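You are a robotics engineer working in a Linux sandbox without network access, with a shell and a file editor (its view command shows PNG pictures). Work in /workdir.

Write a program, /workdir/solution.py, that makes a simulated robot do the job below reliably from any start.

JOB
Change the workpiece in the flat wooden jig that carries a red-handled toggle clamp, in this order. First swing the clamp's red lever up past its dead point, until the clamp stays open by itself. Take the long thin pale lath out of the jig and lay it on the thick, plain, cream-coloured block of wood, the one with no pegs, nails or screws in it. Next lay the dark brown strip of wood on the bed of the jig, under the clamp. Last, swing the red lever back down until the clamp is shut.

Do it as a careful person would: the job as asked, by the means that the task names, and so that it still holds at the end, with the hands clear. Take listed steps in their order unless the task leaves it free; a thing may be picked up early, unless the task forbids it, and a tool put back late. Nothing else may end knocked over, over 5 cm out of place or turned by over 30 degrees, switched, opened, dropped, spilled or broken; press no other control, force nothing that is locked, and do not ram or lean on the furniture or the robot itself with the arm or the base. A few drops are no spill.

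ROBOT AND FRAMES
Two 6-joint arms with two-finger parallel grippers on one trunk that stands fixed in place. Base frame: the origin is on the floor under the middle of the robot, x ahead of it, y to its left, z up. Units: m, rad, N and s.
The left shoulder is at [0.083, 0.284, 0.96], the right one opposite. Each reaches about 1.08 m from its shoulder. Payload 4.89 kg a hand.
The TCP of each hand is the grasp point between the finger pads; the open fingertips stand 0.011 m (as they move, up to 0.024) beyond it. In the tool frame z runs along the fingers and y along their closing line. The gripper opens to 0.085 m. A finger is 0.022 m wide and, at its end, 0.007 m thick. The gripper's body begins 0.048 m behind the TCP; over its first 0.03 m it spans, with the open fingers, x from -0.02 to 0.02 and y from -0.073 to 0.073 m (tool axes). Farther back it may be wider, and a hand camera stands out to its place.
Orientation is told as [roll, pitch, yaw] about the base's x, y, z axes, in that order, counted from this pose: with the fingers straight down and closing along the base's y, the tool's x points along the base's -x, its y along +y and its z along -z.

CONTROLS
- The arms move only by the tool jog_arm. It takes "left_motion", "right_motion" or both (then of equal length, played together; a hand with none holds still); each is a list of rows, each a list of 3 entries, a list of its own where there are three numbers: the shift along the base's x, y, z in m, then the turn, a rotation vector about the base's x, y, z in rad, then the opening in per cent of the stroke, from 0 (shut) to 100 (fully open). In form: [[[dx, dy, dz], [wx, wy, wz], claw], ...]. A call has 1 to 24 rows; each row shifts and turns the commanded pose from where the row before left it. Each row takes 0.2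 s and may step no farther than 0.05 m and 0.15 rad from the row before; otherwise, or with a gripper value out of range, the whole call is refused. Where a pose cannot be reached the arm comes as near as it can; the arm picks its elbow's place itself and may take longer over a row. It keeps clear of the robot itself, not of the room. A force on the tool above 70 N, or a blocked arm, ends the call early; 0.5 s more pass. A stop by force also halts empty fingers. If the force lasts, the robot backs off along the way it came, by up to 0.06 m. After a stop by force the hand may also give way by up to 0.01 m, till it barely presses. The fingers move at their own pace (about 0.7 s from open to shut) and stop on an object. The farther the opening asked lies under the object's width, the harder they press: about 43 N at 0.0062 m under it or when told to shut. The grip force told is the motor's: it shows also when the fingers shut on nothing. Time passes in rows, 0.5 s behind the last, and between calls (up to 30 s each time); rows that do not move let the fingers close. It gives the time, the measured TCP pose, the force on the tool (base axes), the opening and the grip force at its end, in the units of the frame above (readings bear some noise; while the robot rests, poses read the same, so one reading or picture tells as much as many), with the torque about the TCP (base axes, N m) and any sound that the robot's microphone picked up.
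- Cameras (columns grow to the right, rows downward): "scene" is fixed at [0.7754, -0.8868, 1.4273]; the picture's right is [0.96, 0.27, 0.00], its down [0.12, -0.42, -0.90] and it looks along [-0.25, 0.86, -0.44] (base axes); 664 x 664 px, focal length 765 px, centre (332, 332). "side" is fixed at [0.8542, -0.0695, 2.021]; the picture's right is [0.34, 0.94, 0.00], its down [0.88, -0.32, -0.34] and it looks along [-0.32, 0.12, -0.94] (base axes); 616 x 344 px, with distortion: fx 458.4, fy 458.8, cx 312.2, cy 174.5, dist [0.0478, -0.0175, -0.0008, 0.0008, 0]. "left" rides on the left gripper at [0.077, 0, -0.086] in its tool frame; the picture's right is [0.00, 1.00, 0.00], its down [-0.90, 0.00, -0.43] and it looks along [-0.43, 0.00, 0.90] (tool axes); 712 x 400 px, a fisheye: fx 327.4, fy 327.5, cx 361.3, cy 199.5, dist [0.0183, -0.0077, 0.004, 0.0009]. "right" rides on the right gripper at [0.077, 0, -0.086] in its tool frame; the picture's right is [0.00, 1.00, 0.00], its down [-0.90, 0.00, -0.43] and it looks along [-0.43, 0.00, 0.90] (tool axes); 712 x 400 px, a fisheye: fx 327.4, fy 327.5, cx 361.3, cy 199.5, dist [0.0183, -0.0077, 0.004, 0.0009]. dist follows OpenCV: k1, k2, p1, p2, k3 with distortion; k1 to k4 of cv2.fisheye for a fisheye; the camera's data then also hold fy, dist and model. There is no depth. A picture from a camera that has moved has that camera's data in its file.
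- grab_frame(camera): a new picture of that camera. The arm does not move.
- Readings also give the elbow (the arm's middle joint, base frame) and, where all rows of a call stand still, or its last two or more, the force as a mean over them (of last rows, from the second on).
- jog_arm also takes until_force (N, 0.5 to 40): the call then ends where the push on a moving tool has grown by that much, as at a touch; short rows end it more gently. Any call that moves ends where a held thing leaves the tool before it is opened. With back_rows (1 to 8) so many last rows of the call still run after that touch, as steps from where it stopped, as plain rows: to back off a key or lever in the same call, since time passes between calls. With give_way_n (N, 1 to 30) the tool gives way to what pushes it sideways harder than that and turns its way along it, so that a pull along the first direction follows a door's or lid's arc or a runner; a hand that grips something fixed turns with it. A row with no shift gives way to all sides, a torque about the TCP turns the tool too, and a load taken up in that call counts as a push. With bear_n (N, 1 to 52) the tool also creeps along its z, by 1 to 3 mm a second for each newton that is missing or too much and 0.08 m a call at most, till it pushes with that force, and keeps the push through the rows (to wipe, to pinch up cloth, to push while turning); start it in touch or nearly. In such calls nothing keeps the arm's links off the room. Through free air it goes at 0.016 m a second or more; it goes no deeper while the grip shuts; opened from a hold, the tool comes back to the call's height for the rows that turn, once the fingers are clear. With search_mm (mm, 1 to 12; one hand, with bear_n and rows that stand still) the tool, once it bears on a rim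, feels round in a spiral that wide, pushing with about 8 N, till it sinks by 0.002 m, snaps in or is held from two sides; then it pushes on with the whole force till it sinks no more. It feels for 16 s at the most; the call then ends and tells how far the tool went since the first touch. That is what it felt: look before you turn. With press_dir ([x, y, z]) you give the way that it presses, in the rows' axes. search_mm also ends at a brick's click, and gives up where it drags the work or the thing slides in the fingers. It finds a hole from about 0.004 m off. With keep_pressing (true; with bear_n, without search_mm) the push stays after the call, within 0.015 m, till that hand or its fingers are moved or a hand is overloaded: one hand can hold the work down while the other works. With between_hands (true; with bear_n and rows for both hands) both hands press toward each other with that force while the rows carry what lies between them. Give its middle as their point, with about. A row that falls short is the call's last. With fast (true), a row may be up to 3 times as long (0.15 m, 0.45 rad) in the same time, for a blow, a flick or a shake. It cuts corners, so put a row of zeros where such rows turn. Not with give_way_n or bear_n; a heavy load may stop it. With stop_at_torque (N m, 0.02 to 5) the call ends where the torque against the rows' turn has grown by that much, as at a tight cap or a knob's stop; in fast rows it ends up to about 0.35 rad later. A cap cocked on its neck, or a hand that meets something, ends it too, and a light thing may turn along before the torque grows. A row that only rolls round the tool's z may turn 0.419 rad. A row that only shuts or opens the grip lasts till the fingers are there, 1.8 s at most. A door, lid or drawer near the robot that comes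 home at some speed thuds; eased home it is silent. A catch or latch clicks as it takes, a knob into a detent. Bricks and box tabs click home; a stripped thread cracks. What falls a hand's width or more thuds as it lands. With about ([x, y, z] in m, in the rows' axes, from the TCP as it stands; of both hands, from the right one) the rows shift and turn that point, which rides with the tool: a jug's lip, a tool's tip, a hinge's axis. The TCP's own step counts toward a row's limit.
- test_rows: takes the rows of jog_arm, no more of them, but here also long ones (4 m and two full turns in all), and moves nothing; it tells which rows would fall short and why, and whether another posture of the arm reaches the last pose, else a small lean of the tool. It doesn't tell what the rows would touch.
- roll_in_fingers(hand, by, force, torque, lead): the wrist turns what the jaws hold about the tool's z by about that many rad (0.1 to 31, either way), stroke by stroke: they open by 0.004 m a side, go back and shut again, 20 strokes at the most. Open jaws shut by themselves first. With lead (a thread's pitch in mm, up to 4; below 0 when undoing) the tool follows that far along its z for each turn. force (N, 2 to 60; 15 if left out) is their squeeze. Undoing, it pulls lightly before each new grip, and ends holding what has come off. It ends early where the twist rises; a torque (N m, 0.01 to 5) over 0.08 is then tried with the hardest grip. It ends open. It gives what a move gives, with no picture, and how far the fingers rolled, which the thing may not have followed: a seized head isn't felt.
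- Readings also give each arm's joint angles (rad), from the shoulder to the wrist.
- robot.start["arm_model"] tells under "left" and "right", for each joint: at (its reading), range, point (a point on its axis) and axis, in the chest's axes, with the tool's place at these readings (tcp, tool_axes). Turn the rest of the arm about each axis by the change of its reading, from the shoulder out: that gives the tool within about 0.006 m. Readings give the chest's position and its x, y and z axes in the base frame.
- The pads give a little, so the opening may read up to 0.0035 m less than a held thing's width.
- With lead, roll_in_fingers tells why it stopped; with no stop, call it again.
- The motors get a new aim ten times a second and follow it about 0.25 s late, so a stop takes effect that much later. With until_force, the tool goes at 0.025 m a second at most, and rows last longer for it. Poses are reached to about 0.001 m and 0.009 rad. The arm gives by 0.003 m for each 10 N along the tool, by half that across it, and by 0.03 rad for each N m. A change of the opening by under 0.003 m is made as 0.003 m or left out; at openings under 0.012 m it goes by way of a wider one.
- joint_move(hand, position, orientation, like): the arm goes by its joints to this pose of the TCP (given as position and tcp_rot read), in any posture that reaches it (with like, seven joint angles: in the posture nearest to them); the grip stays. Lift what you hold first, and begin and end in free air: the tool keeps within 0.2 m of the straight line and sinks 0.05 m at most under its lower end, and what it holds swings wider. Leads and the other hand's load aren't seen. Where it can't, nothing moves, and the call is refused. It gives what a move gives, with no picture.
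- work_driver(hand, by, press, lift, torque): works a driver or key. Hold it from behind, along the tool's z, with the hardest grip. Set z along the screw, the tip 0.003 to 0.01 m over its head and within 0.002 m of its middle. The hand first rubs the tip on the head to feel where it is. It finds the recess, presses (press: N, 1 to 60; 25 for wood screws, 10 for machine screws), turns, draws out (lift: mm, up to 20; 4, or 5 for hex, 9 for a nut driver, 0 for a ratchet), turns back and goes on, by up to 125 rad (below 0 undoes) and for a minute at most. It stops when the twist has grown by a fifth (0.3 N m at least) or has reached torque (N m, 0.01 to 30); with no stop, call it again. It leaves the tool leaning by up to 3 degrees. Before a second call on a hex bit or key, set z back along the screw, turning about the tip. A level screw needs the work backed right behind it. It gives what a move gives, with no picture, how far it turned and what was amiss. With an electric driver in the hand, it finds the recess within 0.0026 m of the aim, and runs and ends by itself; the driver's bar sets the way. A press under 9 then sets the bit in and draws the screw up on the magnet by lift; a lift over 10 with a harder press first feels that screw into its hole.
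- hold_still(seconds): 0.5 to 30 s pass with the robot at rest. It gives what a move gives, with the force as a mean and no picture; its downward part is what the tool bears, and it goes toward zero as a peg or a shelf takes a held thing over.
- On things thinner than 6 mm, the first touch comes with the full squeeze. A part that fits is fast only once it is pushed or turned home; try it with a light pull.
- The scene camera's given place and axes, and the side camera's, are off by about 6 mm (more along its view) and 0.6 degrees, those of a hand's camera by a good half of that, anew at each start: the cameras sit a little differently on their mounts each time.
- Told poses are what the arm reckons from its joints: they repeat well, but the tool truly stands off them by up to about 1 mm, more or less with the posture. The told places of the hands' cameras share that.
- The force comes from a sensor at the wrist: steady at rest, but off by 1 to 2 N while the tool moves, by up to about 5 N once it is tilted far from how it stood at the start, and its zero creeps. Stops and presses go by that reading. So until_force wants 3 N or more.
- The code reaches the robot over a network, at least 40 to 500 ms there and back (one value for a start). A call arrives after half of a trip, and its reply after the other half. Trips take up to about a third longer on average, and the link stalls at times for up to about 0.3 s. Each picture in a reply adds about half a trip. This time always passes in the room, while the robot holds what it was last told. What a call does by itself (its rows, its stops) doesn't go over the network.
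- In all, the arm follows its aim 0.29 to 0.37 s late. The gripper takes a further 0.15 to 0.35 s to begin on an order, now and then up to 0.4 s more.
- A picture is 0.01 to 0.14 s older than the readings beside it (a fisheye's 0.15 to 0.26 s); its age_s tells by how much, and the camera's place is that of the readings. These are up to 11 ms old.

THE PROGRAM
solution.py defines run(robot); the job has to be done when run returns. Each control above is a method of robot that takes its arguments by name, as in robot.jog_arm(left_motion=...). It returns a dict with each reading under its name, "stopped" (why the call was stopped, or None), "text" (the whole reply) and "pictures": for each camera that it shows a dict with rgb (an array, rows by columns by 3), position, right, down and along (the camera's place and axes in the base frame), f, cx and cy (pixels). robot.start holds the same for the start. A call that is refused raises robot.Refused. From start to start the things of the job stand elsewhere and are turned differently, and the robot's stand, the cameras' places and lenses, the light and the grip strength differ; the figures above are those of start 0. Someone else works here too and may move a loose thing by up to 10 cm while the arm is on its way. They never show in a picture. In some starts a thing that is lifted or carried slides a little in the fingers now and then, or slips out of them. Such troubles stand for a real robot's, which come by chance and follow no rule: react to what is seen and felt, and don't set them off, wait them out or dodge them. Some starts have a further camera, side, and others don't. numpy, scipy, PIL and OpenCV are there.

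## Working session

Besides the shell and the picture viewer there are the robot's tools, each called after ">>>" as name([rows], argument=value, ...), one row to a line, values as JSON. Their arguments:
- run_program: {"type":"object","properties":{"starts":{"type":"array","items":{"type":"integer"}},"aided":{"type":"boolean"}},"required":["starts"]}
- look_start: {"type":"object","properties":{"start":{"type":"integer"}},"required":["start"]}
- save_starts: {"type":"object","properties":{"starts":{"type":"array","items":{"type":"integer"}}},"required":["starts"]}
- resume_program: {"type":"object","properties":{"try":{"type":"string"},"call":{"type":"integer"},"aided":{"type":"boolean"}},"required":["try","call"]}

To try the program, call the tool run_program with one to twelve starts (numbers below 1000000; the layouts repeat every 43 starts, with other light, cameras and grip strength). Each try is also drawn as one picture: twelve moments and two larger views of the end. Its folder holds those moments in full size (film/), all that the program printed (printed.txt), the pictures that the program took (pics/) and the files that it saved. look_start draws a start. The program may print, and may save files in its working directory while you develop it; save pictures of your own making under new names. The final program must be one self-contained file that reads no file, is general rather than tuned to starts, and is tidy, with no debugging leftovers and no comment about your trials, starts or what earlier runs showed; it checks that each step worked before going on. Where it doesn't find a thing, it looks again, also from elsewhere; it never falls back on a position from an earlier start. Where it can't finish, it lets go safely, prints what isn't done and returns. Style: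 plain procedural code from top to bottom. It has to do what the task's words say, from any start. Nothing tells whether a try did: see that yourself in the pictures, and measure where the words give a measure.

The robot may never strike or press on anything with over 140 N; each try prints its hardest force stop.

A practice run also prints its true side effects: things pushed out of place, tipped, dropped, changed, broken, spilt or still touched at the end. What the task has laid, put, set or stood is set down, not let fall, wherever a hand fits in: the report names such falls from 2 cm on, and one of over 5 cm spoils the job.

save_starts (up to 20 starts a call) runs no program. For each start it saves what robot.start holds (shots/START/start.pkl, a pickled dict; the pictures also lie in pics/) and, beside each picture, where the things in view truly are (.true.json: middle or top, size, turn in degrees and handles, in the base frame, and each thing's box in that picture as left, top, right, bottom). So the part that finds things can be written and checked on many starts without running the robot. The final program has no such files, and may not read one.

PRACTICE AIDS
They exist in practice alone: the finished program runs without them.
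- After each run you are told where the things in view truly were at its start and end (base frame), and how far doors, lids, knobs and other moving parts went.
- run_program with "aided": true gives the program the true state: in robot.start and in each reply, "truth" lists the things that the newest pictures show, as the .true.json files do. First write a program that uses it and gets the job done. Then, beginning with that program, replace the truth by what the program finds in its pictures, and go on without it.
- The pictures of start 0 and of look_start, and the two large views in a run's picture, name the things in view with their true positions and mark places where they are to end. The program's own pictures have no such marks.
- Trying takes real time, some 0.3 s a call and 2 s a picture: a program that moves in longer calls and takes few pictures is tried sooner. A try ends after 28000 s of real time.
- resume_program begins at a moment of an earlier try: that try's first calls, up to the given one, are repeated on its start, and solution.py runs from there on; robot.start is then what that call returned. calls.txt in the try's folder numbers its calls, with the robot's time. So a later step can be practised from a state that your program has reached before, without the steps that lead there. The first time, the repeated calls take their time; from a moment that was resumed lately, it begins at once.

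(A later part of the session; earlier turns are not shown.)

>>> run_program(starts=[1,4,5,6,8,9,10,11], aided=true)

```text
start 1: the program ran to its end; ended at 274 s after 127 calls; force stops 0; side effects: none; picture: runs/006_start1/film.png
truly, at the start (base frame, m): toggle clamp lever middle [0.764, 0.15, 0.97], turned to -0.0 degrees (shut 0.0, open 80.0); pine lath middle [0.79, 0.09, 0.908], turned -90.0 degrees; maple rail middle [0.622, -0.338, 0.897], turned 81.0 degrees; walnut offcut middle [0.663, 0.321, 0.891], turned -171.0 degrees; dowelling jig bed top [0.793, 0.07, 0.898], turned -90.0 degrees
truly, at the end (base frame, m): toggle clamp lever middle [0.764, 0.15, 0.97], turned to -0.0 degrees (shut 0.0, open 80.0); pine lath middle [0.62, -0.339, 0.925], turned -99.0 degrees; maple rail middle [0.622, -0.338, 0.897], turned 81.0 degrees; walnut offcut middle [0.793, 0.079, 0.909], turned -90.0 degrees; dowelling jig bed top [0.793, 0.07, 0.898], turned -90.0 degrees
truly, parts that move: toggle clamp lever turns from 0 (shut) to 80 (open) degrees: -0 at the start, -0 to 80 on the way, -0 at the end; right joint dowel slides from 0 (shut) to 19 (open) mm: 0 at the start, 0 to 0 on the way, 0 at the end; toggle clamp pad slides from 0 (shut) to 5 (open) mm: -0 at the start, -0 to -0 on the way, -0 at the end; toggle clamp arm turns from 0 (shut) to 49 (open) degrees: -0 at the start, -0 to 49.5 on the way, -0 at the end; left joint dowel slides from 0 (shut) to 19 (open) mm: 0 at the start, 0 to 0 on the way, 0 at the end; joinery bench middle drawer slides from 0 (shut) to 315 (open) mm: 0 at the start, 0 to 0 on the way, 0 at the end; branding iron switch turns from 0 (shut) to 50 (open) degrees: -0 at the start, -0 to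 -0 on the way, -0 at the end; sixth orange spring clamp arm turns from 0 (shut) to 30 (open) degrees: -0 at the start, -0 to -0 on the way, -0 at the end

start 4: the program ran to its end; ended at 244 s after 103 calls; force stops 0; side effects: none; picture: runs/006_start4/film.png
truly, at the start (base frame, m): toggle clamp lever middle [0.714, 0.2, 0.97], turned to -0.0 degrees (shut 0.0, open 80.0); pine lath middle [0.74, 0.14, 0.908], turned -90.0 degrees; maple rail middle [0.57, -0.245, 0.897], turned -97.0 degrees; walnut offcut middle [0.782, 0.358, 0.891], turned 179.0 degrees; dowelling jig bed top [0.743, 0.12, 0.898], turned -90.0 degrees; right joint dowel middle [0.686, 0.52, 0.943], slid to 0.0 (shut 0.0, open 0.019); toggle clamp pad middle [0.748, 0.2, 0.931], slid to -0.0 (shut 0.0, open 0.005); toggle clamp arm middle [0.787, 0.2, 0.956], turned to -0.0 degrees (shut 0.0, open 49.0)
truly, at the end (base frame, m): toggle clamp lever middle [0.714, 0.2, 0.97], turned to -0.0 degrees (shut 0.0, open 80.0); pine lath middle [0.569, -0.244, 0.925], turned -97.0 degrees; maple rail middle [0.57, -0.245, 0.897], turned -97.0 degrees; walnut offcut middle [0.743, 0.129, 0.909], turned -90.0 degrees; dowelling jig bed top [0.743, 0.12, 0.898], turned -90.0 degrees; right joint dowel middle [0.686, 0.52, 0.943], slid to 0.0 (shut 0.0, open 0.019)
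truly, parts that move: toggle clamp lever turns from 0 (shut) to 80 (open) degrees: -0 at the start, -0 to 80 on the way, -0 at the end; right joint dowel slides from 0 (shut) to 19 (open) mm: 0 at the start, 0 to 0 on the way, 0 at the end; toggle clamp pad slides from 0 (shut) to 5 (open) mm: -0 at the start, -0 to -0 on the way, -0 at the end; toggle clamp arm turns from 0 (shut) to 49 (open) degrees: -0 at the start, -0 to 49.5 on the way, -0 at the end; left joint dowel slides from 0 (shut) to 19 (open) mm: 0 at the start, 0 to 0 on the way, 0 at the end; joinery bench middle drawer slides from 0 (shut) to 315 (open) mm: 0 at the start, 0 to 0 on the way, 0 at the end; branding iron switch turns from 0 (shut) to 50 (open) degrees: -0 at the start, -0 to -0 on the way, -0 at the end; sixth orange spring clamp arm turns from 0 (shut) to 30 (open) degrees: -0 at the start, -0 to -0 on the way, -0 at the end

start 5: the program ran to its end; ended at 332 s after 157 calls; force stops 0; side effects: none; picture: runs/006_start5/film.png
truly, at the start (base frame, m): toggle clamp lever middle [0.714, 0.05, 0.97], turned to -0.0 degrees (shut 0.0, open 80.0); pine lath middle [0.74, -0.01, 0.908], turned -90.0 degrees; maple rail middle [0.573, -0.37, 0.897], turned -89.0 degrees; walnut offcut middle [0.582, 0.33, 0.891], turned 80.0 degrees; dowelling jig bed top [0.743, -0.03, 0.898], turned -90.0 degrees; right joint dowel middle [0.686, 0.37, 0.943], slid to 0.0 (shut 0.0, open 0.019); left joint dowel middle [0.691, 0.47, 0.943], slid to 0.0 (shut 0.0, open 0.019); pegged oak joint middle [0.688, 0.42, 0.907], turned -93.0 degrees
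truly, at the end (base frame, m): toggle clamp lever middle [0.714, 0.05, 0.97], turned to -0.0 degrees (shut 0.0, open 80.0); pine lath middle [0.571, -0.372, 0.925], turned -89.0 degrees; maple rail middle [0.573, -0.37, 0.897], turned -89.0 degrees; walnut offcut middle [0.582, 0.33, 0.891], turned 80.0 degrees; dowelling jig bed top [0.743, -0.03, 0.898], turned -90.0 degrees; left joint dowel middle [0.691, 0.47, 0.943], slid to 0.0 (shut 0.0, open 0.019); right joint dowel middle [0.686, 0.37, 0.943], slid to 0.0 (shut 0.0, open 0.019); pegged oak joint middle [0.688, 0.42, 0.907], turned -93.0 degrees
truly, parts that move: toggle clamp lever turns from 0 (shut) to 80 (open) degrees: -0 at the start, -0 to 80 on the way, -0 at the end; right joint dowel slides from 0 (shut) to 19 (open) mm: 0 at the start, 0 to 0 on the way, 0 at the end; left joint dowel slides from 0 (shut) to 19 (open) mm: 0 at the start, 0 to 0 on the way, 0 at the end; toggle clamp pad slides from 0 (shut) to 5 (open) mm: -0 at the start, -0 to -0 on the way, -0 at the end; toggle clamp arm turns from 0 (shut) to 49 (open) degrees: -0 at the start, -0 to 49.5 on the way, -0 at the end; joinery bench middle drawer slides from 0 (shut) to 315 (open) mm: 0 at the start, 0 to 0 on the way, 0 at the end; right cleat screw slides from 0 (shut) to 20 (open) mm: -0 at the start, -0 to -0 on the way, -0 at the end; middle cleat screw slides from 0 (shut) to 20 (open) mm: 20 at the start, 20 to 20 on the way, 20 at the end

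start 6: the program ran to its end; ended at 276 s after 130 calls; force stops 0; side effects: none; picture: runs/006_start6/film.png
truly, at the start (base frame, m): toggle clamp lever middle [0.714, 0.15, 0.97], turned to -0.0 degrees (shut 0.0, open 80.0); pine lath middle [0.74, 0.09, 0.908], turned -90.0 degrees; maple rail middle [0.598, -0.196, 0.897], turned 93.0 degrees; walnut offcut middle [0.6, 0.3, 0.891], turned -90.0 degrees; dowelling jig bed top [0.743, 0.07, 0.898], turned -90.0 degrees; right joint dowel middle [0.686, 0.47, 0.943], slid to 0.0 (shut 0.0, open 0.019); toggle clamp pad middle [0.748, 0.15, 0.931], slid to -0.0 (shut 0.0, open 0.005); toggle clamp arm middle [0.787, 0.15, 0.956], turned to -0.0 degrees (shut 0.0, open 49.0); pegged oak joint middle [0.688, 0.52, 0.907], turned -93.0 degrees; left joint dowel middle [0.691, 0.57, 0.943], slid to 0.0 (shut 0.0, open 0.019)
truly, at the end (base frame, m): toggle clamp lever middle [0.714, 0.15, 0.97], turned to -0.0 degrees (shut 0.0, open 80.0); pine lath middle [0.595, -0.195, 0.925], turned -87.0 degrees; maple rail middle [0.598, -0.196, 0.897], turned 93.0 degrees; walnut offcut middle [0.743, 0.078, 0.909], turned -90.0 degrees; dowelling jig bed top [0.743, 0.07, 0.898], turned -90.0 degrees; right joint dowel middle [0.686, 0.47, 0.943], slid to 0.0 (shut 0.0, open 0.019); left joint dowel middle [0.691, 0.57, 0.943], slid to 0.0 (shut 0.0, open 0.019); pegged oak joint middle [0.688, 0.52, 0.907], turned -93.0 degrees
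truly, parts that move: toggle clamp lever turns from 0 (shut) to 80 (open) degrees: -0 at the start, -0 to 80 on the way, -0 at the end; right joint dowel slides from 0 (shut) to 19 (open) mm: 0 at the start, 0 to 0 on the way, 0 at the end; toggle clamp pad slides from 0 (shut) to 5 (open) mm: -0 at the start, -0 to -0 on the way, -0 at the end; toggle clamp arm turns from 0 (shut) to 49 (open) degrees: -0 at the start, -0 to 49.5 on the way, -0 at the end; left joint dowel slides from 0 (shut) to 19 (open) mm: 0 at the start, 0 to 0 on the way, 0 at the end; joinery bench middle drawer slides from 0 (shut) to 315 (open) mm: 0 at the start, 0 to 0 on the way, 0 at the end; right cleat screw slides from 0 (shut) to 20 (open) mm: -0 at the start, -0 to -0 on the way, -0 at the end; branding iron switch turns from 0 (shut) to 50 (open) degrees: -0 at the start, -0 to -0 on the way, -0 at the end

start 8: the program ran to its end; ended at 208 s after 101 calls; force stops 0; side effects: none; picture: runs/006_start8/film.png
truly, at the start (base frame, m): toggle clamp lever middle [0.664, 0.2, 0.97], turned to -0.0 degrees (shut 0.0, open 80.0); pine lath middle [0.69, 0.14, 0.908], turned -90.0 degrees; maple rail middle [0.523, -0.22, 0.897], turned -89.0 degrees; walnut offcut middle [0.539, 0.314, 0.891], turned -89.0 degrees; dowelling jig bed top [0.693, 0.12, 0.898], turned -90.0 degrees
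truly, at the end (base frame, m): toggle clamp lever middle [0.664, 0.2, 0.97], turned to -0.0 degrees (shut 0.0, open 80.0); pine lath middle [0.521, -0.22, 0.925], turned -89.0 degrees; maple rail middle [0.523, -0.22, 0.897], turned -89.0 degrees; walnut offcut middle [0.695, 0.127, 0.909], turned -90.0 degrees; dowelling jig bed top [0.693, 0.12, 0.898], turned -90.0 degrees; right joint dowel middle [0.636, 0.52, 0.943], slid to 0.0 (shut 0.0, open 0.019); left joint dowel middle [0.641, 0.62, 0.943], slid to 0.0 (shut 0.0, open 0.019); pegged oak joint middle [0.638, 0.57, 0.907], turned -93.0 degrees; branding iron middle [0.726, -0.525, 0.925], turned 0.0 degrees
truly, parts that move: toggle clamp lever turns from 0 (shut) to 80 (open) degrees: -0 at the start, -0 to 80 on the way, -0 at the end; toggle clamp pad slides from 0 (shut) to 5 (open) mm: -0 at the start, -0 to -0 on the way, -0 at the end; toggle clamp arm turns from 0 (shut) to 49 (open) degrees: -0 at the start, -0 to 49.5 on the way, -0 at the end; right joint dowel slides from 0 (shut) to 19 (open) mm: 0 at the start, 0 to 0 on the way, 0 at the end; left joint dowel slides from 0 (shut) to 19 (open) mm: 0 at the start, 0 to 0 on the way, 0 at the end; joinery bench middle drawer slides from 0 (shut) to 315 (open) mm: 0 at the start, 0 to 0 on the way, 0 at the end; branding iron switch turns from 0 (shut) to 50 (open) degrees: -0 at the start, -0 to -0 on the way, -0 at the end; right cleat screw slides from 0 (shut) to 20 (open) mm: -0 at the start, -0 to -0 on the way, -0 at the end

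start 9: the program ran to its end; ended at 226 s after 101 calls; force stops 0; side effects: none; picture: runs/006_start9/film.png
truly, at the start (base frame, m): toggle clamp lever middle [0.764, 0.1, 0.97], turned to -0.0 degrees (shut 0.0, open 80.0); pine lath middle [0.79, 0.04, 0.908], turned -90.0 degrees; maple rail middle [0.623, -0.32, 0.897], turned -89.0 degrees; walnut offcut middle [0.64, 0.024, 0.891], turned 67.0 degrees; dowelling jig bed top [0.793, 0.02, 0.898], turned -90.0 degrees
truly, at the end (base frame, m): toggle clamp lever middle [0.764, 0.1, 0.97], turned to -0.0 degrees (shut 0.0, open 80.0); pine lath middle [0.624, -0.32, 0.925], turned -89.0 degrees; maple rail middle [0.623, -0.32, 0.897], turned -89.0 degrees; walnut offcut middle [0.795, 0.027, 0.909], turned 90.0 degrees; dowelling jig bed top [0.793, 0.02, 0.898], turned -90.0 degrees
truly, parts that move: toggle clamp lever turns from 0 (shut) to 80 (open) degrees: -0 at the start, -0 to 80 on the way, -0 at the end; right joint dowel slides from 0 (shut) to 19 (open) mm: 0 at the start, 0 to 0 on the way, 0 at the end; left joint dowel slides from 0 (shut) to 19 (open) mm: 0 at the start, 0 to 0 on the way, 0 at the end; toggle clamp pad slides from 0 (shut) to 5 (open) mm: -0 at the start, -0 to -0 on the way, -0 at the end; toggle clamp arm turns from 0 (shut) to 49 (open) degrees: -0 at the start, -0 to 49.5 on the way, -0 at the end; joinery bench middle drawer slides from 0 (shut) to 315 (open) mm: 0 at the start, 0 to 0 on the way, 0 at the end; right cleat screw slides from 0 (shut) to 20 (open) mm: -0 at the start, -0 to -0 on the way, -0 at the end; branding iron switch turns from 0 (shut) to 50 (open) degrees: -0 at the start, -0 to -0 on the way, -0 at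 the end

start 10: the program ran to its end; ended at 310 s after 149 calls; force stops 0; side effects: none; picture: runs/006_start10/film.png
truly, at the start (base frame, m): toggle clamp lever middle [0.714, 0.1, 0.97], turned to -0.0 degrees (shut 0.0, open 80.0); pine lath middle [0.74, 0.04, 0.908], turned -90.0 degrees; maple rail middle [0.573, -0.32, 0.897], turned -89.0 degrees; walnut offcut middle [0.542, 0.275, 0.891], turned 92.0 degrees; dowelling jig bed top [0.743, 0.02, 0.898], turned -90.0 degrees
truly, at the end (base frame, m): toggle clamp lever middle [0.714, 0.1, 0.97], turned to -0.0 degrees (shut 0.0, open 80.0); pine lath middle [0.574, -0.321, 0.925], turned -89.0 degrees; maple rail middle [0.573, -0.32, 0.897], turned -89.0 degrees; walnut offcut middle [0.745, 0.028, 0.909], turned 90.0 degrees; dowelling jig bed top [0.743, 0.02, 0.898], turned -90.0 degrees; right joint dowel middle [0.685, 0.42, 0.943], slid to 0.0 (shut 0.0, open 0.019); left joint dowel middle [0.691, 0.52, 0.943], slid to 0.0 (shut 0.0, open 0.019); pegged oak joint middle [0.688, 0.47, 0.907], turned -93.0 degrees
truly, parts that move: toggle clamp lever turns from 0 (shut) to 80 (open) degrees: -0 at the start, -0 to 80 on the way, -0 at the end; right joint dowel slides from 0 (shut) to 19 (open) mm: 0 at the start, 0 to 0 on the way, 0 at the end; left joint dowel slides from 0 (shut) to 19 (open) mm: 0 at the start, 0 to 0 on the way, 0 at the end; toggle clamp pad slides from 0 (shut) to 5 (open) mm: -0 at the start, -0 to -0 on the way, -0 at the end; toggle clamp arm turns from 0 (shut) to 49 (open) degrees: -0 at the start, -0 to 49.5 on the way, -0 at the end; joinery bench middle drawer slides from 0 (shut) to 315 (open) mm: 0 at the start, 0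 to 0 on the way, 0 at the end; right cleat screw slides from 0 (shut) to 20 (open) mm: -0 at the start, -0 to -0 on the way, -0 at the end; branding iron switch turns from 0 (shut) to 50 (open) degrees: -0 at the start, -0 to -0 on the way, -0 at the end

start 11: the program ran to its end; ended at 451 s after 223 calls; force stops 0; side effects: none; picture: runs/006_start11/film.png
truly, at the start (base frame, m): toggle clamp lever middle [0.664, 0.1, 0.97], turned to -0.0 degrees (shut 0.0, open 80.0); pine lath middle [0.69, 0.04, 0.908], turned -90.0 degrees; maple rail middle [0.523, -0.32, 0.897], turned -89.0 degrees; walnut offcut middle [0.503, 0.074, 0.891], turned 84.0 degrees; dowelling jig bed top [0.693, 0.02, 0.898], turned -90.0 degrees
truly, at the end (base frame, m): toggle clamp lever middle [0.664, 0.1, 0.97], turned to -0.0 degrees (shut 0.0, open 80.0); pine lath middle [0.523, -0.322, 0.925], turned -89.0 degrees; maple rail middle [0.523, -0.32, 0.897], turned -89.0 degrees; walnut offcut middle [0.695, 0.028, 0.909], turned 90.0 degrees; dowelling jig bed top [0.693, 0.02, 0.898], turned -90.0 degrees; right joint dowel middle [0.636, 0.42, 0.943], slid to 0.0 (shut 0.0, open 0.019); left joint dowel middle [0.641, 0.52, 0.943], slid to 0.0 (shut 0.0, open 0.019); pegged oak joint middle [0.638, 0.47, 0.907], turned -93.0 degrees
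truly, parts that move: toggle clamp lever turns from 0 (shut) to 80 (open) degrees: -0 at the start, -0 to 80 on the way, -0 at the end; right joint dowel slides from 0 (shut) to 19 (open) mm: 0 at the start, 0 to 0 on the way, 0 at the end; left joint dowel slides from 0 (shut) to 19 (open) mm: 0 at the start, 0 to 0 on the way, 0 at the end; toggle clamp pad slides from 0 (shut) to 5 (open) mm: -0 at the start, -0 to -0 on the way, -0 at the end; toggle clamp arm turns from 0 (shut) to 49 (open) degrees: -0 at the start, -0 to 49.5 on the way, -0 at the end; joinery bench middle drawer slides from 0 (shut) to 315 (open) mm: 0 at the start, 0 to 0 on the way, 0 at the end; middle cleat screw slides from 0 (shut) to 20 (open) mm: 20 at the start, 20 to 20 on the way, 20 at the end; right cleat screw slides from 0 (shut) to 20 (open) mm: -0 at the start, -0 to -0 on the way, -0 at the end
```

```bash
cd /workdir; for s in 1 5 6; do echo "=== $s"; grep '#\|=\|STOP' runs/006_start$s/log.txt | sed 's/ T\[[^]]*\]//; s/STOP stopped in/STOP/' | cut -c1-200; done
```

```text
=== 1
  = toggle clamp lever ([0.764, 0.15, 0.97], None, None, -0.0)
  = pine lath ([0.79, 0.09, 0.908], -90.0, 0, None)
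  = maple rail ([0.622, -0.338, 0.897], 81.0, 0, None)
  = walnut offcut ([0.663, 0.321, 0.891], -171.0, 0, None)
  # jig [0.8760 0.1500 0.8803 -0.0000 0.0000] 0.461 0.880 0.880 left[0.0000 -0.0002 0.0041 0.0038 -0.0010 -0.0049] right[0.0030 -0.0001 0.0108 0.0040 0.0004 -0.0012]
  # block [0.6200 -0.3381 0.9153 1.4143 0.0000] 0.366
  # strip [0.6609 0.3199 0.9023 0.1631 0.0000] 0.640
  # lath [0.7879 0.0900 0.9183 1.5741 0.0000] 0.270
  = toggle clamp lever ([0.872, 0.15, 1.071], None, None, 80.0)
  # lever 80.000
  # locate block [0.6206 -0.3381 0.9153 1.4184 0.0000] 0.519 [0.6206 -0.3375 0.9144 1.4184 0.0000] 0.527
  # locate lath [0.7879 0.1976 0.9183 1.5700 0.0000] 0.410 [0.7888 0.1976 0.9174 1.5650 0.0033] 0.421
  # hand right 0 -0.116
  # moved? lath 0.103 0.114 0.160 [-0.1599 0.0388 0.0000]
  # moved? lath 0.022 0.055 -0.003 [-0.1594 0.1602 0.0000]
  = pine lath ([0.678, -0.458, 0.935], -99.0, 0, None)
  # moved? block -0.153 -0.062 0.011 [-0.1245 -0.1353 0.0000]
  = pine lath ([0.605, -0.446, 0.936], -99.0, 0, None)
  # moved? block -0.200 -0.069 0.020 [-0.1169 -0.1848 0.0000]
57 135.6 r n11 c0 {'until_force': 4} p[0.6023, -0.4522, 0.94] r[-0.002, -0.002, 1.417] F[0.3, 0.2, 0.3] o0.0400 g40 STOP row 11 (right hand): the force on the tool changed by as much as was asked; the
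  = pine lath ([0.604, -0.445, 0.925], -99.0, 0, None)
  # locate block [0.6200 -0.3381 0.9153 1.4184 0.0000] 0.342 [0.6206 -0.3375 0.9138 1.4143 0.0021] 0.352
  # locate lath [0.6023 -0.4432 0.9353 1.4087 0.0000] 0.397 [0.6023 -0.4432 0.9344 1.4087 0.0033] 0.406
  # hand right 0 0.000
  # moved? lath 0.016 0.059 0.078 [0.0766 0.0011 0.0000]
  # moved? lath 0.014 0.025 0.006 [-0.0386 -0.1594 0.0000]
  = pine lath ([0.695, -0.351, 0.935], -99.0, 1, None)
  # moved? block -0.025 0.002 0.074 [-0.0444 -0.0998 0.0000]
  = pine lath ([0.62, -0.339, 0.935], -99.0, 0, None)
  # moved? block -0.189 -0.186 -0.001 [-0.0130 -0.1873 0.0000]
81 177.9 r n11 c0 {'until_force': 4} p[0.6199, -0.3381, 0.9413] r[-0.002, 0.004, 1.422] F[0.6, -0.3, 0.4] o0.0400 g40 STOP row 9 (right hand): the force on the tool changed by as much as was asked; th
  = pine lath ([0.62, -0.339, 0.925], -99.0, 0, None)
  # locate block [0.6200 -0.3375 0.9153 1.4143 0.0000] 0.286 [0.6206 -0.3375 0.9141 1.4143 0.0042] 0.291
  # locate lath [0.6183 -0.3381 0.9353 1.4166 0.0000] 0.366 [0.6183 -0.3396 0.9338 1.4166 -0.0083] 0.381
  # locate strip [0.6606 0.3201 0.9023 0.1656 0.0000] 0.552 [0.6672 0.3210 0.9011 0.1531 0.0500] 0.555
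  # hand left 0 0.000
  # moved? strip 0.562 0.565 0.568 [-0.0003 0.0004 0.0000]
  # moved? strip -0.017 0.012 0.116 [-0.0557 0.0701 0.0000]
108 231.5 l n12 c0 {'until_force': 4} p[0.7334, 0.0784, 0.9243] r[0.0, -0.007, 1.574] F[0.1, -0.4, 0.6] o0.0314 g41 STOP row 11 (left hand): the force on the tool changed by as much as was asked; the 
  # low 0.001
110 236.9 l n8 c0 {'until_force': 4} p[0.7925, 0.0774, 0.9242] r[0.002, -0.003, 1.566] F[0.4, 0.1, 0.5] o0.0314 g41 STOP row 7 (left hand): the force on the tool changed by as much as was asked; the c
  = walnut offcut ([0.793, 0.079, 0.909], -90.0, 0, None)
  # locate strip [0.7909 0.0779 0.9203 1.5690 0.0000] 0.432 [0.7891 0.0773 0.9239 1.5715 -0.0050] 0.428
  = toggle clamp lever ([0.764, 0.15, 0.97], None, None, -0.0)
  # lever -1.000
=== 5
  = toggle clamp lever ([0.714, 0.05, 0.97], None, None, -0.0)
  = pine lath ([0.74, -0.01, 0.908], -90.0, 0, None)
  = maple rail ([0.573, -0.37, 0.897], -89.0, 0, None)
  = walnut offcut ([0.582, 0.33, 0.891], 80.0, 0, None)
  # jig [0.8266 0.0501 0.8800 -0.0004 0.0000] 0.451 0.880 0.880 left[-0.0012 -0.0006 -0.0029 0.0007 0.0025 0.0026] right[-0.0005 -0.0023 -0.0031 -0.0077 0.0015 0.0029]
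  # block [0.5720 -0.3706 0.9150 1.5899 0.0000] 0.468
  # strip [0.5811 0.3291 0.9020 1.3934 0.0000] 0.632
  # lath [0.7386 -0.0100 0.9180 1.5704 0.0000] 0.296
  = toggle clamp lever ([0.822, 0.05, 1.071], None, None, 80.0)
  # lever 78.500
  # locate block [0.5714 -0.3706 0.9150 1.5940 0.0000] 0.489 [0.5714 -0.3706 0.9144 1.5940 0.0000] 0.492
  # locate lath [0.7388 -0.0099 0.9180 1.5700 0.0000] 0.406 [0.7388 -0.0105 0.9180 1.5733 -0.0033] 0.408
  # hand right 0 -0.008
  # moved? lath 0.073 0.119 0.240 [-0.0505 0.0387 0.0000]
  # moved? lath -0.120 -0.024 -0.003 [-0.0518 0.0780 0.0000]
  = pine lath ([0.648, -0.369, 0.933], -89.0, 0, None)
  # moved? block -0.013 0.034 0.118 [-0.0097 -0.2944 0.0000]
  = pine lath ([0.572, -0.371, 0.934], -89.0, 0, None)
  # moved? block -0.200 -0.188 0.120 [-0.0006 -0.2315 0.0000]
57 140.0 r n11 c0 {'until_force': 4} p[0.5716, -0.3786, 0.9417] r[-0.007, 0.003, 1.597] F[0.2, 0.0, -0.4] o0.0400 g33 STOP row 9 (right hand): the force on the tool changed by as much as was asked; th
  = pine lath ([0.571, -0.372, 0.925], -89.0, 0, None)
  # locate block [0.5714 -0.3706 0.9150 1.5878 0.0000] 0.294 [0.5714 -0.3706 0.9150 1.5878 0.0000] 0.294
  # locate lath [0.5692 -0.3720 0.9350 1.5887 0.0000] 0.380 [0.5692 -0.3714 0.9350 1.5887 0.0033] 0.381
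  # locate strip [0.5812 0.3296 0.9020 1.4009 0.0000] 0.603 [0.5818 0.3296 0.9008 1.3959 0.0000] 0.613
  # hand left 0 0.000
  # moved? strip 0.515 0.534 0.535 [-0.0016 0.0004 0.0000]
  # moved? strip 0.022 0.055 0.140 [-0.1395 0.0075 0.0000]
79 180.9 l n12 c54 {'until_force': 5} p[0.5817, 0.3295, 0.9114] r[-0.002, 0.003, 1.403] F[0.2, 0.6, 0.2] o0.0464 g0 STOP row 12 (left hand): the force on the tool changed by as much as was asked; the 
  # locate strip [0.5816 0.3296 0.9020 1.3959 0.0000] 0.600 [0.5816 0.3296 0.9011 1.3959 0.0000] 0.611
  # hand left 0 0.000
  # moved? strip 0.496 0.549 0.551 [-0.0012 0.0009 0.0000]
  # moved? strip 0.022 0.056 0.136 [-0.1390 0.0087 0.0000]
92 204.6 l n12 c54 {'until_force': 5} p[0.5815, 0.3299, 0.911] r[-0.005, 0.002, 1.395] F[-0.5, 0.3, 1.2] o0.0464 g0 STOP row 12 (left hand): the force on the tool changed by as much as was asked; the 
  # locate strip [0.5814 0.3296 0.9020 1.3959 0.0000] 0.599 [0.5814 0.3296 0.9008 1.3959 0.0000] 0.606
  # hand left 0 0.000
  # moved? strip 0.533 0.621 0.629 [0.0009 0.0002 0.0000]
  # moved? strip 0.051 0.037 0.076 [0.0280 -0.0012 0.0000]
105 228.3 l n12 c54 {'until_force': 5} p[0.5816, 0.3297, 0.9108] r[-0.009, -0.002, 1.398] F[-0.1, 0.6, 0.2] o0.0464 g0 STOP row 12 (left hand): the force on the tool changed by as much as was asked; t
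  # locate strip [0.5814 0.3298 0.9020 1.3959 0.0000] 0.604 [0.5814 0.3298 0.9014 1.3959 0.0000] 0.609
  # hand left 0 0.000
  # moved? strip 0.527 0.543 0.543 [-0.0013 0.0004 0.0000]
  # moved? strip 0.039 0.061 0.084 [0.0218 0.0021 0.0000]
118 251.8 l n12 c54 {'until_force': 5} p[0.5813, 0.3301, 0.9111] r[0.0, -0.007, 1.395] F[0.4, 0.9, 0.2] o0.0464 g0 STOP row 12 (left hand): the force on the tool changed by as much as was asked; the c
  # locate strip [0.5814 0.3292 0.9020 1.3959 0.0000] 0.599 [0.5820 0.3298 0.9002 1.3959 0.0000] 0.612
  # hand left 0 0.000
  # moved? strip 0.526 0.544 0.545 [-0.0001 0.0006 0.0000]
  # moved? strip 0.017 0.055 0.143 [-0.0794 0.0013 0.0000]
131 275.3 l n12 c54 {'until_force': 5} p[0.5816, 0.329, 0.9115] r[-0.002, -0.005, 1.394] F[-0.1, 0.2, 1.0] o0.0464 g0 STOP row 12 (left hand): the force on the tool changed by as much as was asked; th
  # locate strip [0.5814 0.3298 0.9020 1.3959 0.0000] 0.597 [0.5820 0.3301 0.8999 1.3959 0.0025] 0.610
  # hand left 0 0.000
  # moved? strip 0.522 0.548 0.549 [-0.0013 0.0004 0.0000]
  # moved? strip 0.021 0.056 0.133 [-0.1397 0.0012 0.0000]
144 298.9 l n12 c54 {'until_force': 5} p[0.5811, 0.3302, 0.911] r[0.0, -0.007, 1.401] F[0.5, 0.7, 0.2] o0.0464 g0 STOP row 12 (left hand): the force on the tool changed by as much as was asked; the co
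  = toggle clamp lever ([0.714, 0.05, 0.97], None, None, -0.0)
  # lever -1.500
=== 6
  = toggle clamp lever ([0.714, 0.15, 0.97], None, None, -0.0)
  = pine lath ([0.74, 0.09, 0.908], -90.0, 0, None)
  = maple rail ([0.598, -0.196, 0.897], 93.0, 0, None)
  = walnut offcut ([0.6, 0.3, 0.891], -90.0, 0, None)
  # jig [0.8257 0.1505 0.8800 0.0040 0.0000] 0.503 0.881 0.880 left[0.0026 0.0022 -0.0046 0.0060 0.0028 0.0069] right[0.0017 0.0010 0.0067 0.0002 0.0040 0.0033]
  # block [0.5965 -0.1966 0.9150 1.6223 0.0000] 0.555
  # strip [0.5983 0.2988 0.9020 1.5740 0.0000] 0.682
  # lath [0.7380 0.0893 0.9180 1.5698 0.0000] 0.358
  = toggle clamp lever ([0.822, 0.15, 1.071], None, None, 80.0)
  # lever 79.500
  # locate block [0.5964 -0.1962 0.9150 1.6223 0.0000] 0.568 [0.5964 -0.1962 0.9144 1.6223 0.0000] 0.570
  # locate lath [0.7386 0.0887 0.9180 1.5698 0.0000] 0.402 [0.7386 0.0896 0.9174 1.5682 0.0083] 0.406
  # hand right 0 -0.007
  # moved? lath -0.012 0.050 0.189 [-0.0494 0.0398 0.0000]
  # moved? lath -0.071 -0.068 -0.011 [-0.0555 0.0784 0.0000]
  = pine lath ([0.671, -0.191, 0.931], -87.0, 0, None)
  # moved? block -0.011 -0.010 0.144 [-0.0414 -0.2968 0.0000]
  = pine lath ([0.595, -0.195, 0.932], -87.0, 0, None)
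  # moved? block -0.198 -0.186 0.141 [-0.0246 -0.1949 0.0000]
56 129.8 r n11 c0 {'until_force': 4} p[0.5965, -0.2025, 0.944] r[-0.002, -0.004, 1.616] F[0.2, -0.1, 0.6] o0.0400 g32 STOP row 7 (right hand): the force on the tool changed by as much as was asked; th
  = pine lath ([0.595, -0.195, 0.925], -87.0, 0, None)
  # locate block [0.5964 -0.1962 0.9150 1.6182 0.0000] 0.289 [0.5964 -0.1962 0.9144 1.6182 0.0042] 0.292
  # locate lath [0.5931 -0.1950 0.9350 1.6133 0.0000] 0.405 [0.5931 -0.1950 0.9350 1.6133 0.0000] 0.405
  # locate strip [0.5983 0.2994 0.9020 1.5715 0.0000] 0.655 [0.5983 0.3000 0.9020 1.5715 0.0100] 0.655
  # hand left 0 0.000
  # moved? strip 0.605 0.630 0.643 [-0.0002 -0.0005 0.0000]
  # moved? strip 0.012 0.119 0.141 [-0.0789 0.0009 0.0000]
80 173.2 l n21 c0  p[0.5979, 0.2781, 0.9359] r[0.002, -0.002, 1.571] F[-0.6, -0.2, 0.1] o0.0000 g27 STOP row 5 (left hand): the held thing left the tool; the commanded pose is now the measured one ['s
  = walnut offcut ([0.598, 0.3, 0.891], -90.0, 0, None)
  # locate strip [0.5958 0.2995 0.9020 1.5640 0.0000] 0.635 [0.5958 0.2995 0.9020 1.5665 0.0000] 0.638
  # hand left 0 0.000
  # moved? strip 0.512 0.605 0.607 [0.0007 0.0003 0.0000]
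  # moved? strip 0.037 0.055 0.155 [-0.0792 0.0006 0.0000]
95 200.7 l n20 c0  p[0.6046, 0.2333, 0.9357] r[0.01, -0.004, 1.571] F[-0.3, 0.3, 0.1] o0.0000 g26 STOP row 9 (left hand): the held thing left the tool; the commanded pose is now the measured one ['sto
  = walnut offcut ([0.595, 0.259, 0.891], -93.0, 0, None)
  # locate strip [0.5934 0.2580 0.9020 1.5188 0.0000] 0.649 [0.5934 0.2580 0.9005 1.5188 0.0000] 0.658
  # hand left 0 0.000
  # moved? strip 0.501 0.588 0.596 [0.0005 0.0010 0.0000]
  # moved? strip 0.035 0.149 0.154 [-0.0693 -0.0004 0.0000]
111 233.3 l n12 c0 {'until_force': 4} p[0.6848, 0.0781, 0.9239] r[0.002, -0.002, 1.573] F[-0.3, 0.1, 0.8] o0.0316 g32 STOP row 11 (left hand): the force on the tool changed by as much as was asked; th
  # low 0.000
113 238.7 l n7 c0 {'until_force': 4} p[0.7426, 0.0778, 0.9241] r[-0.009, -0.002, 1.573] F[0.6, 0.1, 0.2] o0.0316 g33 STOP row 6 (left hand): the force on the tool changed by as much as was asked; the 
  = walnut offcut ([0.743, 0.078, 0.909], -90.0, 0, None)
  # locate strip [0.7410 0.0775 0.9200 1.5690 0.0000] 0.413 [0.7410 0.0781 0.9200 1.5540 0.0325] 0.418
  = toggle clamp lever ([0.714, 0.15, 0.97], None, None, -0.0)
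  # lever -2.000
```

```bash
cd /workdir && for s in 10 11; do echo "=== $s"; grep '#\|=\|STOP' runs/006_start$s/log.txt | grep -v 'moved?' | sed 's/ T\[[^]]*\]//; s/STOP stopped in/STOP/' | cut -c1-200; done; sed -n 1,400p runs/006_start6/log.txt | grep -A3 -B8 '^80 ' | cut -c1-420
```

```text
=== 10
  = toggle clamp lever ([0.714, 0.1, 0.97], None, None, -0.0)
  = pine lath ([0.74, 0.04, 0.908], -90.0, 0, None)
  = maple rail ([0.573, -0.32, 0.897], -89.0, 0, None)
  = walnut offcut ([0.542, 0.275, 0.891], 92.0, 0, None)
  # jig [0.8276 0.1000 0.8802 -0.0010 0.0000] 0.470 0.881 0.880 left[-0.0006 -0.0007 -0.0071 -0.0020 0.0003 0.0022] right[0.0007 -0.0033 -0.0052 0.0006 0.0014 0.0006]
  # block [0.5732 -0.3205 0.9152 1.5899 0.0000] 0.526
  # strip [0.5423 0.2746 0.9022 1.6042 0.0000] 0.656
  # lath [0.7395 0.0399 0.9182 1.5698 0.0000] 0.337
  = toggle clamp lever ([0.822, 0.1, 1.071], None, None, 80.0)
  # lever 79.000
  # locate block [0.5738 -0.3199 0.9152 1.5919 0.0000] 0.503 [0.5738 -0.3199 0.9146 1.5919 0.0000] 0.507
  # locate lath [0.7404 0.0405 0.9182 1.5698 0.0000] 0.403 [0.7404 0.0393 0.9182 1.5731 -0.0066] 0.403
  # hand right 0 -0.008
  = pine lath ([0.649, -0.319, 0.935], -88.0, 0, None)
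  = pine lath ([0.573, -0.32, 0.934], -89.0, 0, None)
57 131.7 r n11 c0 {'until_force': 4} p[0.5737, -0.3284, 0.9409] r[0.002, -0.002, 1.592] F[0.5, -0.6, 0.4] o0.0400 g25 STOP row 10 (right hand): the force on the tool changed by as much as was asked; t
  = pine lath ([0.573, -0.32, 0.925], -89.0, 0, None)
  # locate block [0.6936 -0.3027 0.9152 1.5726 0.0000] 0.295 [0.6913 -0.3097 0.9181 1.6038 -0.0830] 0.260
  # locate lath [0.5736 -0.3190 0.9352 1.5967 0.0000] 0.413 [0.5727 -0.3190 0.9355 1.5967 0.0000] 0.408
  # hand right 0 0.000
  = pine lath ([0.768, -0.303, 0.935], -88.0, 0, None)
  = pine lath ([0.695, -0.303, 0.935], -91.0, 0, None)
  = pine lath ([0.694, -0.303, 0.9], -90.0, 3, None)
  # locate block [0.5736 -0.3202 0.9152 1.5919 0.0000] 0.499 [0.5736 -0.3196 0.9152 1.5919 0.0042] 0.500
  # locate lath [0.6949 -0.3026 0.9092 1.5683 -0.0448] 0.475 [0.6949 -0.3026 0.9092 1.5683 -0.0448] 0.475
  # hand right 0 0.000
  = pine lath ([0.649, -0.319, 0.935], -89.0, 0, None)
  = pine lath ([0.573, -0.321, 0.936], -88.0, 1, None)
105 218.6 r n12 c0 {'until_force': 4} p[0.5739, -0.3204, 0.94] r[-0.004, 0.005, 1.592] F[0.5, -0.5, 0.4] o0.0400 g25 STOP row 11 (right hand): the force on the tool changed by as much as was asked; th
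  = pine lath ([0.574, -0.321, 0.925], -89.0, 0, None)
  # locate block [0.5736 -0.3202 0.9152 1.5919 0.0000] 0.285 [0.5730 -0.3205 0.9152 1.5982 -0.0083] 0.288
  # locate lath [0.5733 -0.3211 0.9352 1.5967 0.0000] 0.419 [0.5733 -0.3211 0.9358 1.5967 0.0000] 0.423
  # locate strip [0.5425 0.2750 0.9022 1.6017 0.0000] 0.640 [0.5431 0.2744 0.9007 1.6142 -0.0100] 0.646
  # hand left 0 0.000
130 266.9 l n12 c0 {'until_force': 4} p[0.6857, 0.0282, 0.9244] r[0.0, 0.002, 1.572] F[0.4, -0.2, 1.3] o0.0317 g24 STOP row 11 (left hand): the force on the tool changed by as much as was asked; the c
  # low 0.001
132 272.3 l n8 c0 {'until_force': 4} p[0.745, 0.0278, 0.9243] r[0.0, 0.002, 1.573] F[0.2, -0.7, 0.8] o0.0317 g24 STOP row 7 (left hand): the force on the tool changed by as much as was asked; the comm
  = walnut offcut ([0.745, 0.028, 0.909], 90.0, 0, None)
  # locate strip [0.7448 0.0272 0.9202 1.5815 0.0000] 0.440 [0.7457 0.0281 0.9184 1.5640 0.0275] 0.440
  = toggle clamp lever ([0.714, 0.1, 0.97], None, None, -0.0)
  # lever -1.500
=== 11
  = toggle clamp lever ([0.664, 0.1, 0.97], None, None, -0.0)
  = pine lath ([0.69, 0.04, 0.908], -90.0, 0, None)
  = maple rail ([0.523, -0.32, 0.897], -89.0, 0, None)
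  = walnut offcut ([0.503, 0.074, 0.891], 84.0, 0, None)
  # jig [0.7785 0.0990 0.8800 0.0013 0.0000] 0.544 0.881 0.879 left[-0.0053 -0.0001 0.0018 -0.0061 0.0051 0.0021] right[-0.0018 -0.0034 -0.0024 -0.0085 -0.0011 -0.0000]
  # block [0.5232 -0.3196 0.9150 1.5899 0.0000] 0.490
  # strip [0.5034 0.0729 0.9020 1.4736 0.0000] 0.508
  # lath [0.6906 0.0384 0.9180 1.5688 0.0000] 0.324
  = toggle clamp lever ([0.772, 0.1, 1.071], None, None, 80.0)
  # lever 80.000
  # locate block [0.5224 -0.3199 0.9150 1.5940 0.0000] 0.491 [0.5227 -0.3199 0.9135 1.5940 0.0000] 0.503
  # locate lath [0.6906 0.0393 0.9180 1.5700 0.0000] 0.446 [0.6906 0.0405 0.9180 1.5667 0.0066] 0.449
  # hand right 0 -0.008
  = pine lath ([0.599, -0.318, 0.934], -89.0, 0, None)
  = pine lath ([0.522, -0.32, 0.934], -89.0, 0, None)
57 130.6 r n11 c0 {'until_force': 4} p[0.523, -0.3282, 0.9413] r[-0.002, 0.002, 1.592] F[-0.4, 0.7, 1.0] o0.0401 g45 STOP row 10 (right hand): the force on the tool changed by as much as was asked; th
  = pine lath ([0.523, -0.32, 0.925], -89.0, 0, None)
  # locate block [0.6434 -0.3032 0.9150 1.5816 0.0000] 0.251 [0.6368 -0.3119 0.9261 1.5733 -0.0270] 0.244
  # locate lath [0.5217 -0.3186 0.9350 1.5884 0.0000] 0.361 [0.5229 -0.3186 0.9329 1.5851 0.0083] 0.369
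  # hand right 0 0.000
  = pine lath ([0.718, -0.303, 0.935], -88.0, 0, None)
  = pine lath ([0.645, -0.304, 0.935], -90.0, 0, None)
  = pine lath ([0.645, -0.303, 0.9], -87.0, 3, None)
  # locate block [0.5236 -0.3215 0.9117 1.6002 -0.0228] 0.428 [0.5236 -0.3215 0.9117 1.6002 -0.0228] 0.428
  # locate lath [0.6450 -0.3028 0.9078 1.6266 -0.0498] 0.420 [0.6450 -0.3028 0.9078 1.6266 -0.0498] 0.420
  # hand right 0 0.000
  = pine lath ([0.599, -0.32, 0.933], -88.0, 1, None)
  = pine lath ([0.523, -0.321, 0.925], -88.0, 0, None)
105 215.9 r n12 c0 {'until_force': 4} p[0.5233, -0.3217, 0.9484] r[-0.004, -0.024, 1.6] F[0.5, -0.1, 0.0] o0.0401 g45 STOP row 3 (right hand): the force on the tool changed by as much as was asked; th
  # locate block [0.5230 -0.3209 0.9117 1.5961 -0.0228] 0.227 [0.5200 -0.3212 0.9141 1.5670 -0.0145] 0.227
  # locate block [0.5236 -0.3206 0.9117 1.5940 -0.0228] 0.220 [0.5230 -0.3200 0.9150 1.5899 -0.0000] 0.235
  # locate block [0.5167 -0.6246 0.9330 1.5753 0.0000] 0.279 [0.5167 -0.6234 0.9315 1.5712 0.0249] 0.286
  # locate lath [0.5239 -0.3211 0.9317 1.6000 0.0000] 0.366 [0.5239 -0.3205 0.9326 1.6000 0.0066] 0.373
  # hand right 0 0.000
  = pine lath ([0.592, -0.623, 0.954], -90.0, 0, None)
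  = pine lath ([0.517, -0.625, 0.952], -90.0, 0, None)
  = pine lath ([0.509, -0.624, 0.908], -92.0, 6, None)
  # locate block [0.6319 -0.5279 0.9303 -0.0228 0.0104] 0.352 [0.6319 -0.5279 0.9303 -0.0228 0.0104] 0.352
  # locate lath [0.5096 -0.6254 0.9165 1.5450 -0.1046] 0.432 [0.5096 -0.6254 0.9165 1.5450 -0.1046] 0.432
  # hand right 0 0.000
  = pine lath ([0.629, -0.601, 0.951], 178.0, 1, None)
  = pine lath ([0.633, -0.528, 0.952], 178.0, 1, None)
  = pine lath ([0.634, -0.532, 0.894], -180.0, 1, None)
  # locate block [0.5224 -0.3209 0.9150 1.5919 0.0000] 0.477 [0.5224 -0.3200 0.9132 1.5919 0.0000] 0.482
  # locate lath [0.6340 -0.5318 0.9000 0.0116 0.0000] 0.415 [0.6325 -0.5318 0.9036 0.0083 0.0083] 0.431
  # hand right 0 0.000
  = pine lath ([0.597, -0.32, 0.934], -89.0, 2, None)
  = pine lath ([0.523, -0.322, 0.935], -89.0, 2, None)
187 375.1 r n11 c0 {'until_force': 4} p[0.5226, -0.321, 0.9406] r[-0.001, -0.009, 1.594] F[0.3, 0.0, 0.8] o0.0401 g44 STOP row 10 (right hand): the force on the tool changed by as much as was asked; t
  = pine lath ([0.523, -0.322, 0.925], -89.0, 0, None)
  # locate strip [0.5039 0.0728 0.9020 1.4761 0.0000] 0.645 [0.5039 0.0728 0.9014 1.4761 0.0000] 0.650
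  # hand left 0 0.000
204 408.6 l n13 c0 {'until_force': 4} p[0.636, 0.0269, 0.9239] r[0.001, -0.002, 1.579] F[0.6, 0.0, 0.3] o0.0315 g45 STOP row 12 (left hand): the force on the tool changed by as much as was asked; the 
  # low 0.000
206 413.9 l n7 c0 {'until_force': 4} p[0.6954, 0.0266, 0.9239] r[0.002, -0.002, 1.571] F[0.6, 0.3, 0.0] o0.0315 g45 STOP row 6 (left hand): the force on the tool changed by as much as was asked; the c
  = walnut offcut ([0.695, 0.028, 0.909], 90.0, 0, None)
  # locate strip [0.6954 0.0260 0.9200 1.5710 0.0000] 0.445 [0.6939 0.0266 0.9230 1.5585 0.0300] 0.446
  = toggle clamp lever ([0.664, 0.1, 0.97], None, None, -0.0)
  # lever -1.500
74 163.2 l n16 c54  p[0.5986, 0.2985, 1.0603] r[-0.004, 0.003, 1.571] F[-0.2, -0.3, 0.2] T[0.05, -0.03, 0.01] o0.0463 g0  
75 grab_frame {'camera': 'left'}
  # moved? strip 0.605 0.630 0.643 [-0.0002 -0.0005 0.0000]
76 165.9 l n6 c54  p[0.5983, 0.2995, 0.9399] r[-0.002, 0.003, 1.578] F[0.0, 0.0, 0.0] T[-0.02, 0.0, 0.01] o0.0463 g0  
77 grab_frame {'camera': 'left'}
  # moved? strip 0.012 0.119 0.141 [-0.0789 0.0009 0.0000]
78 170.0 l n12 c54 {'until_force': 5} p[0.5982, 0.2993, 0.9052] r[0.0, 0.003, 1.571] F[-0.3, -0.1, 0.2] T[0.02, -0.02, 0.01] o0.0463 g0  
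79 171.6 l n1 c0  p[0.5982, 0.2992, 0.9053] r[0.002, 0.0, 1.569] F[-0.1, 0.1, 0.1] T[-0.07, 0.02, -0.03] o0.0316 g32  
80 173.2 l n21 c0  p[0.5979, 0.2781, 0.9359] r[0.002, -0.002, 1.571] F[-0.6, -0.2, 0.1] T[0.02, -0.06, 0.01] o0.0000 g27 STOP stopped in row 5 (left hand): the held thing left the tool; the commanded pose is now the measured one ['stopped in row 5 (left hand): the held thing left the tool; the commanded pose is now the measured one']
81 174.8 l n1 c54  p[0.598, 0.2779, 0.9359] r[0.002, 0.0, 1.571] F[-0.6, 0.1, 0.4] T[-0.02, -0.07, 0.02] o0.0461 g0  
82 176.2 l n3 c54  p[0.5979, 0.2779, 0.9711] r[0.002, 0.0, 1.571] F[0.1, -0.5, 0.1] T[0.06, 0.02, 0.01] o0.0461 g0  
83 177.7 l n3 c54  p[0.5974, 0.2782, 1.0598] r[-0.005, -0.005, 1.57] F[-0.5, 0.7, 0.2] T[-0.11, -0.05, 0.01] o0.0461 g0  
```

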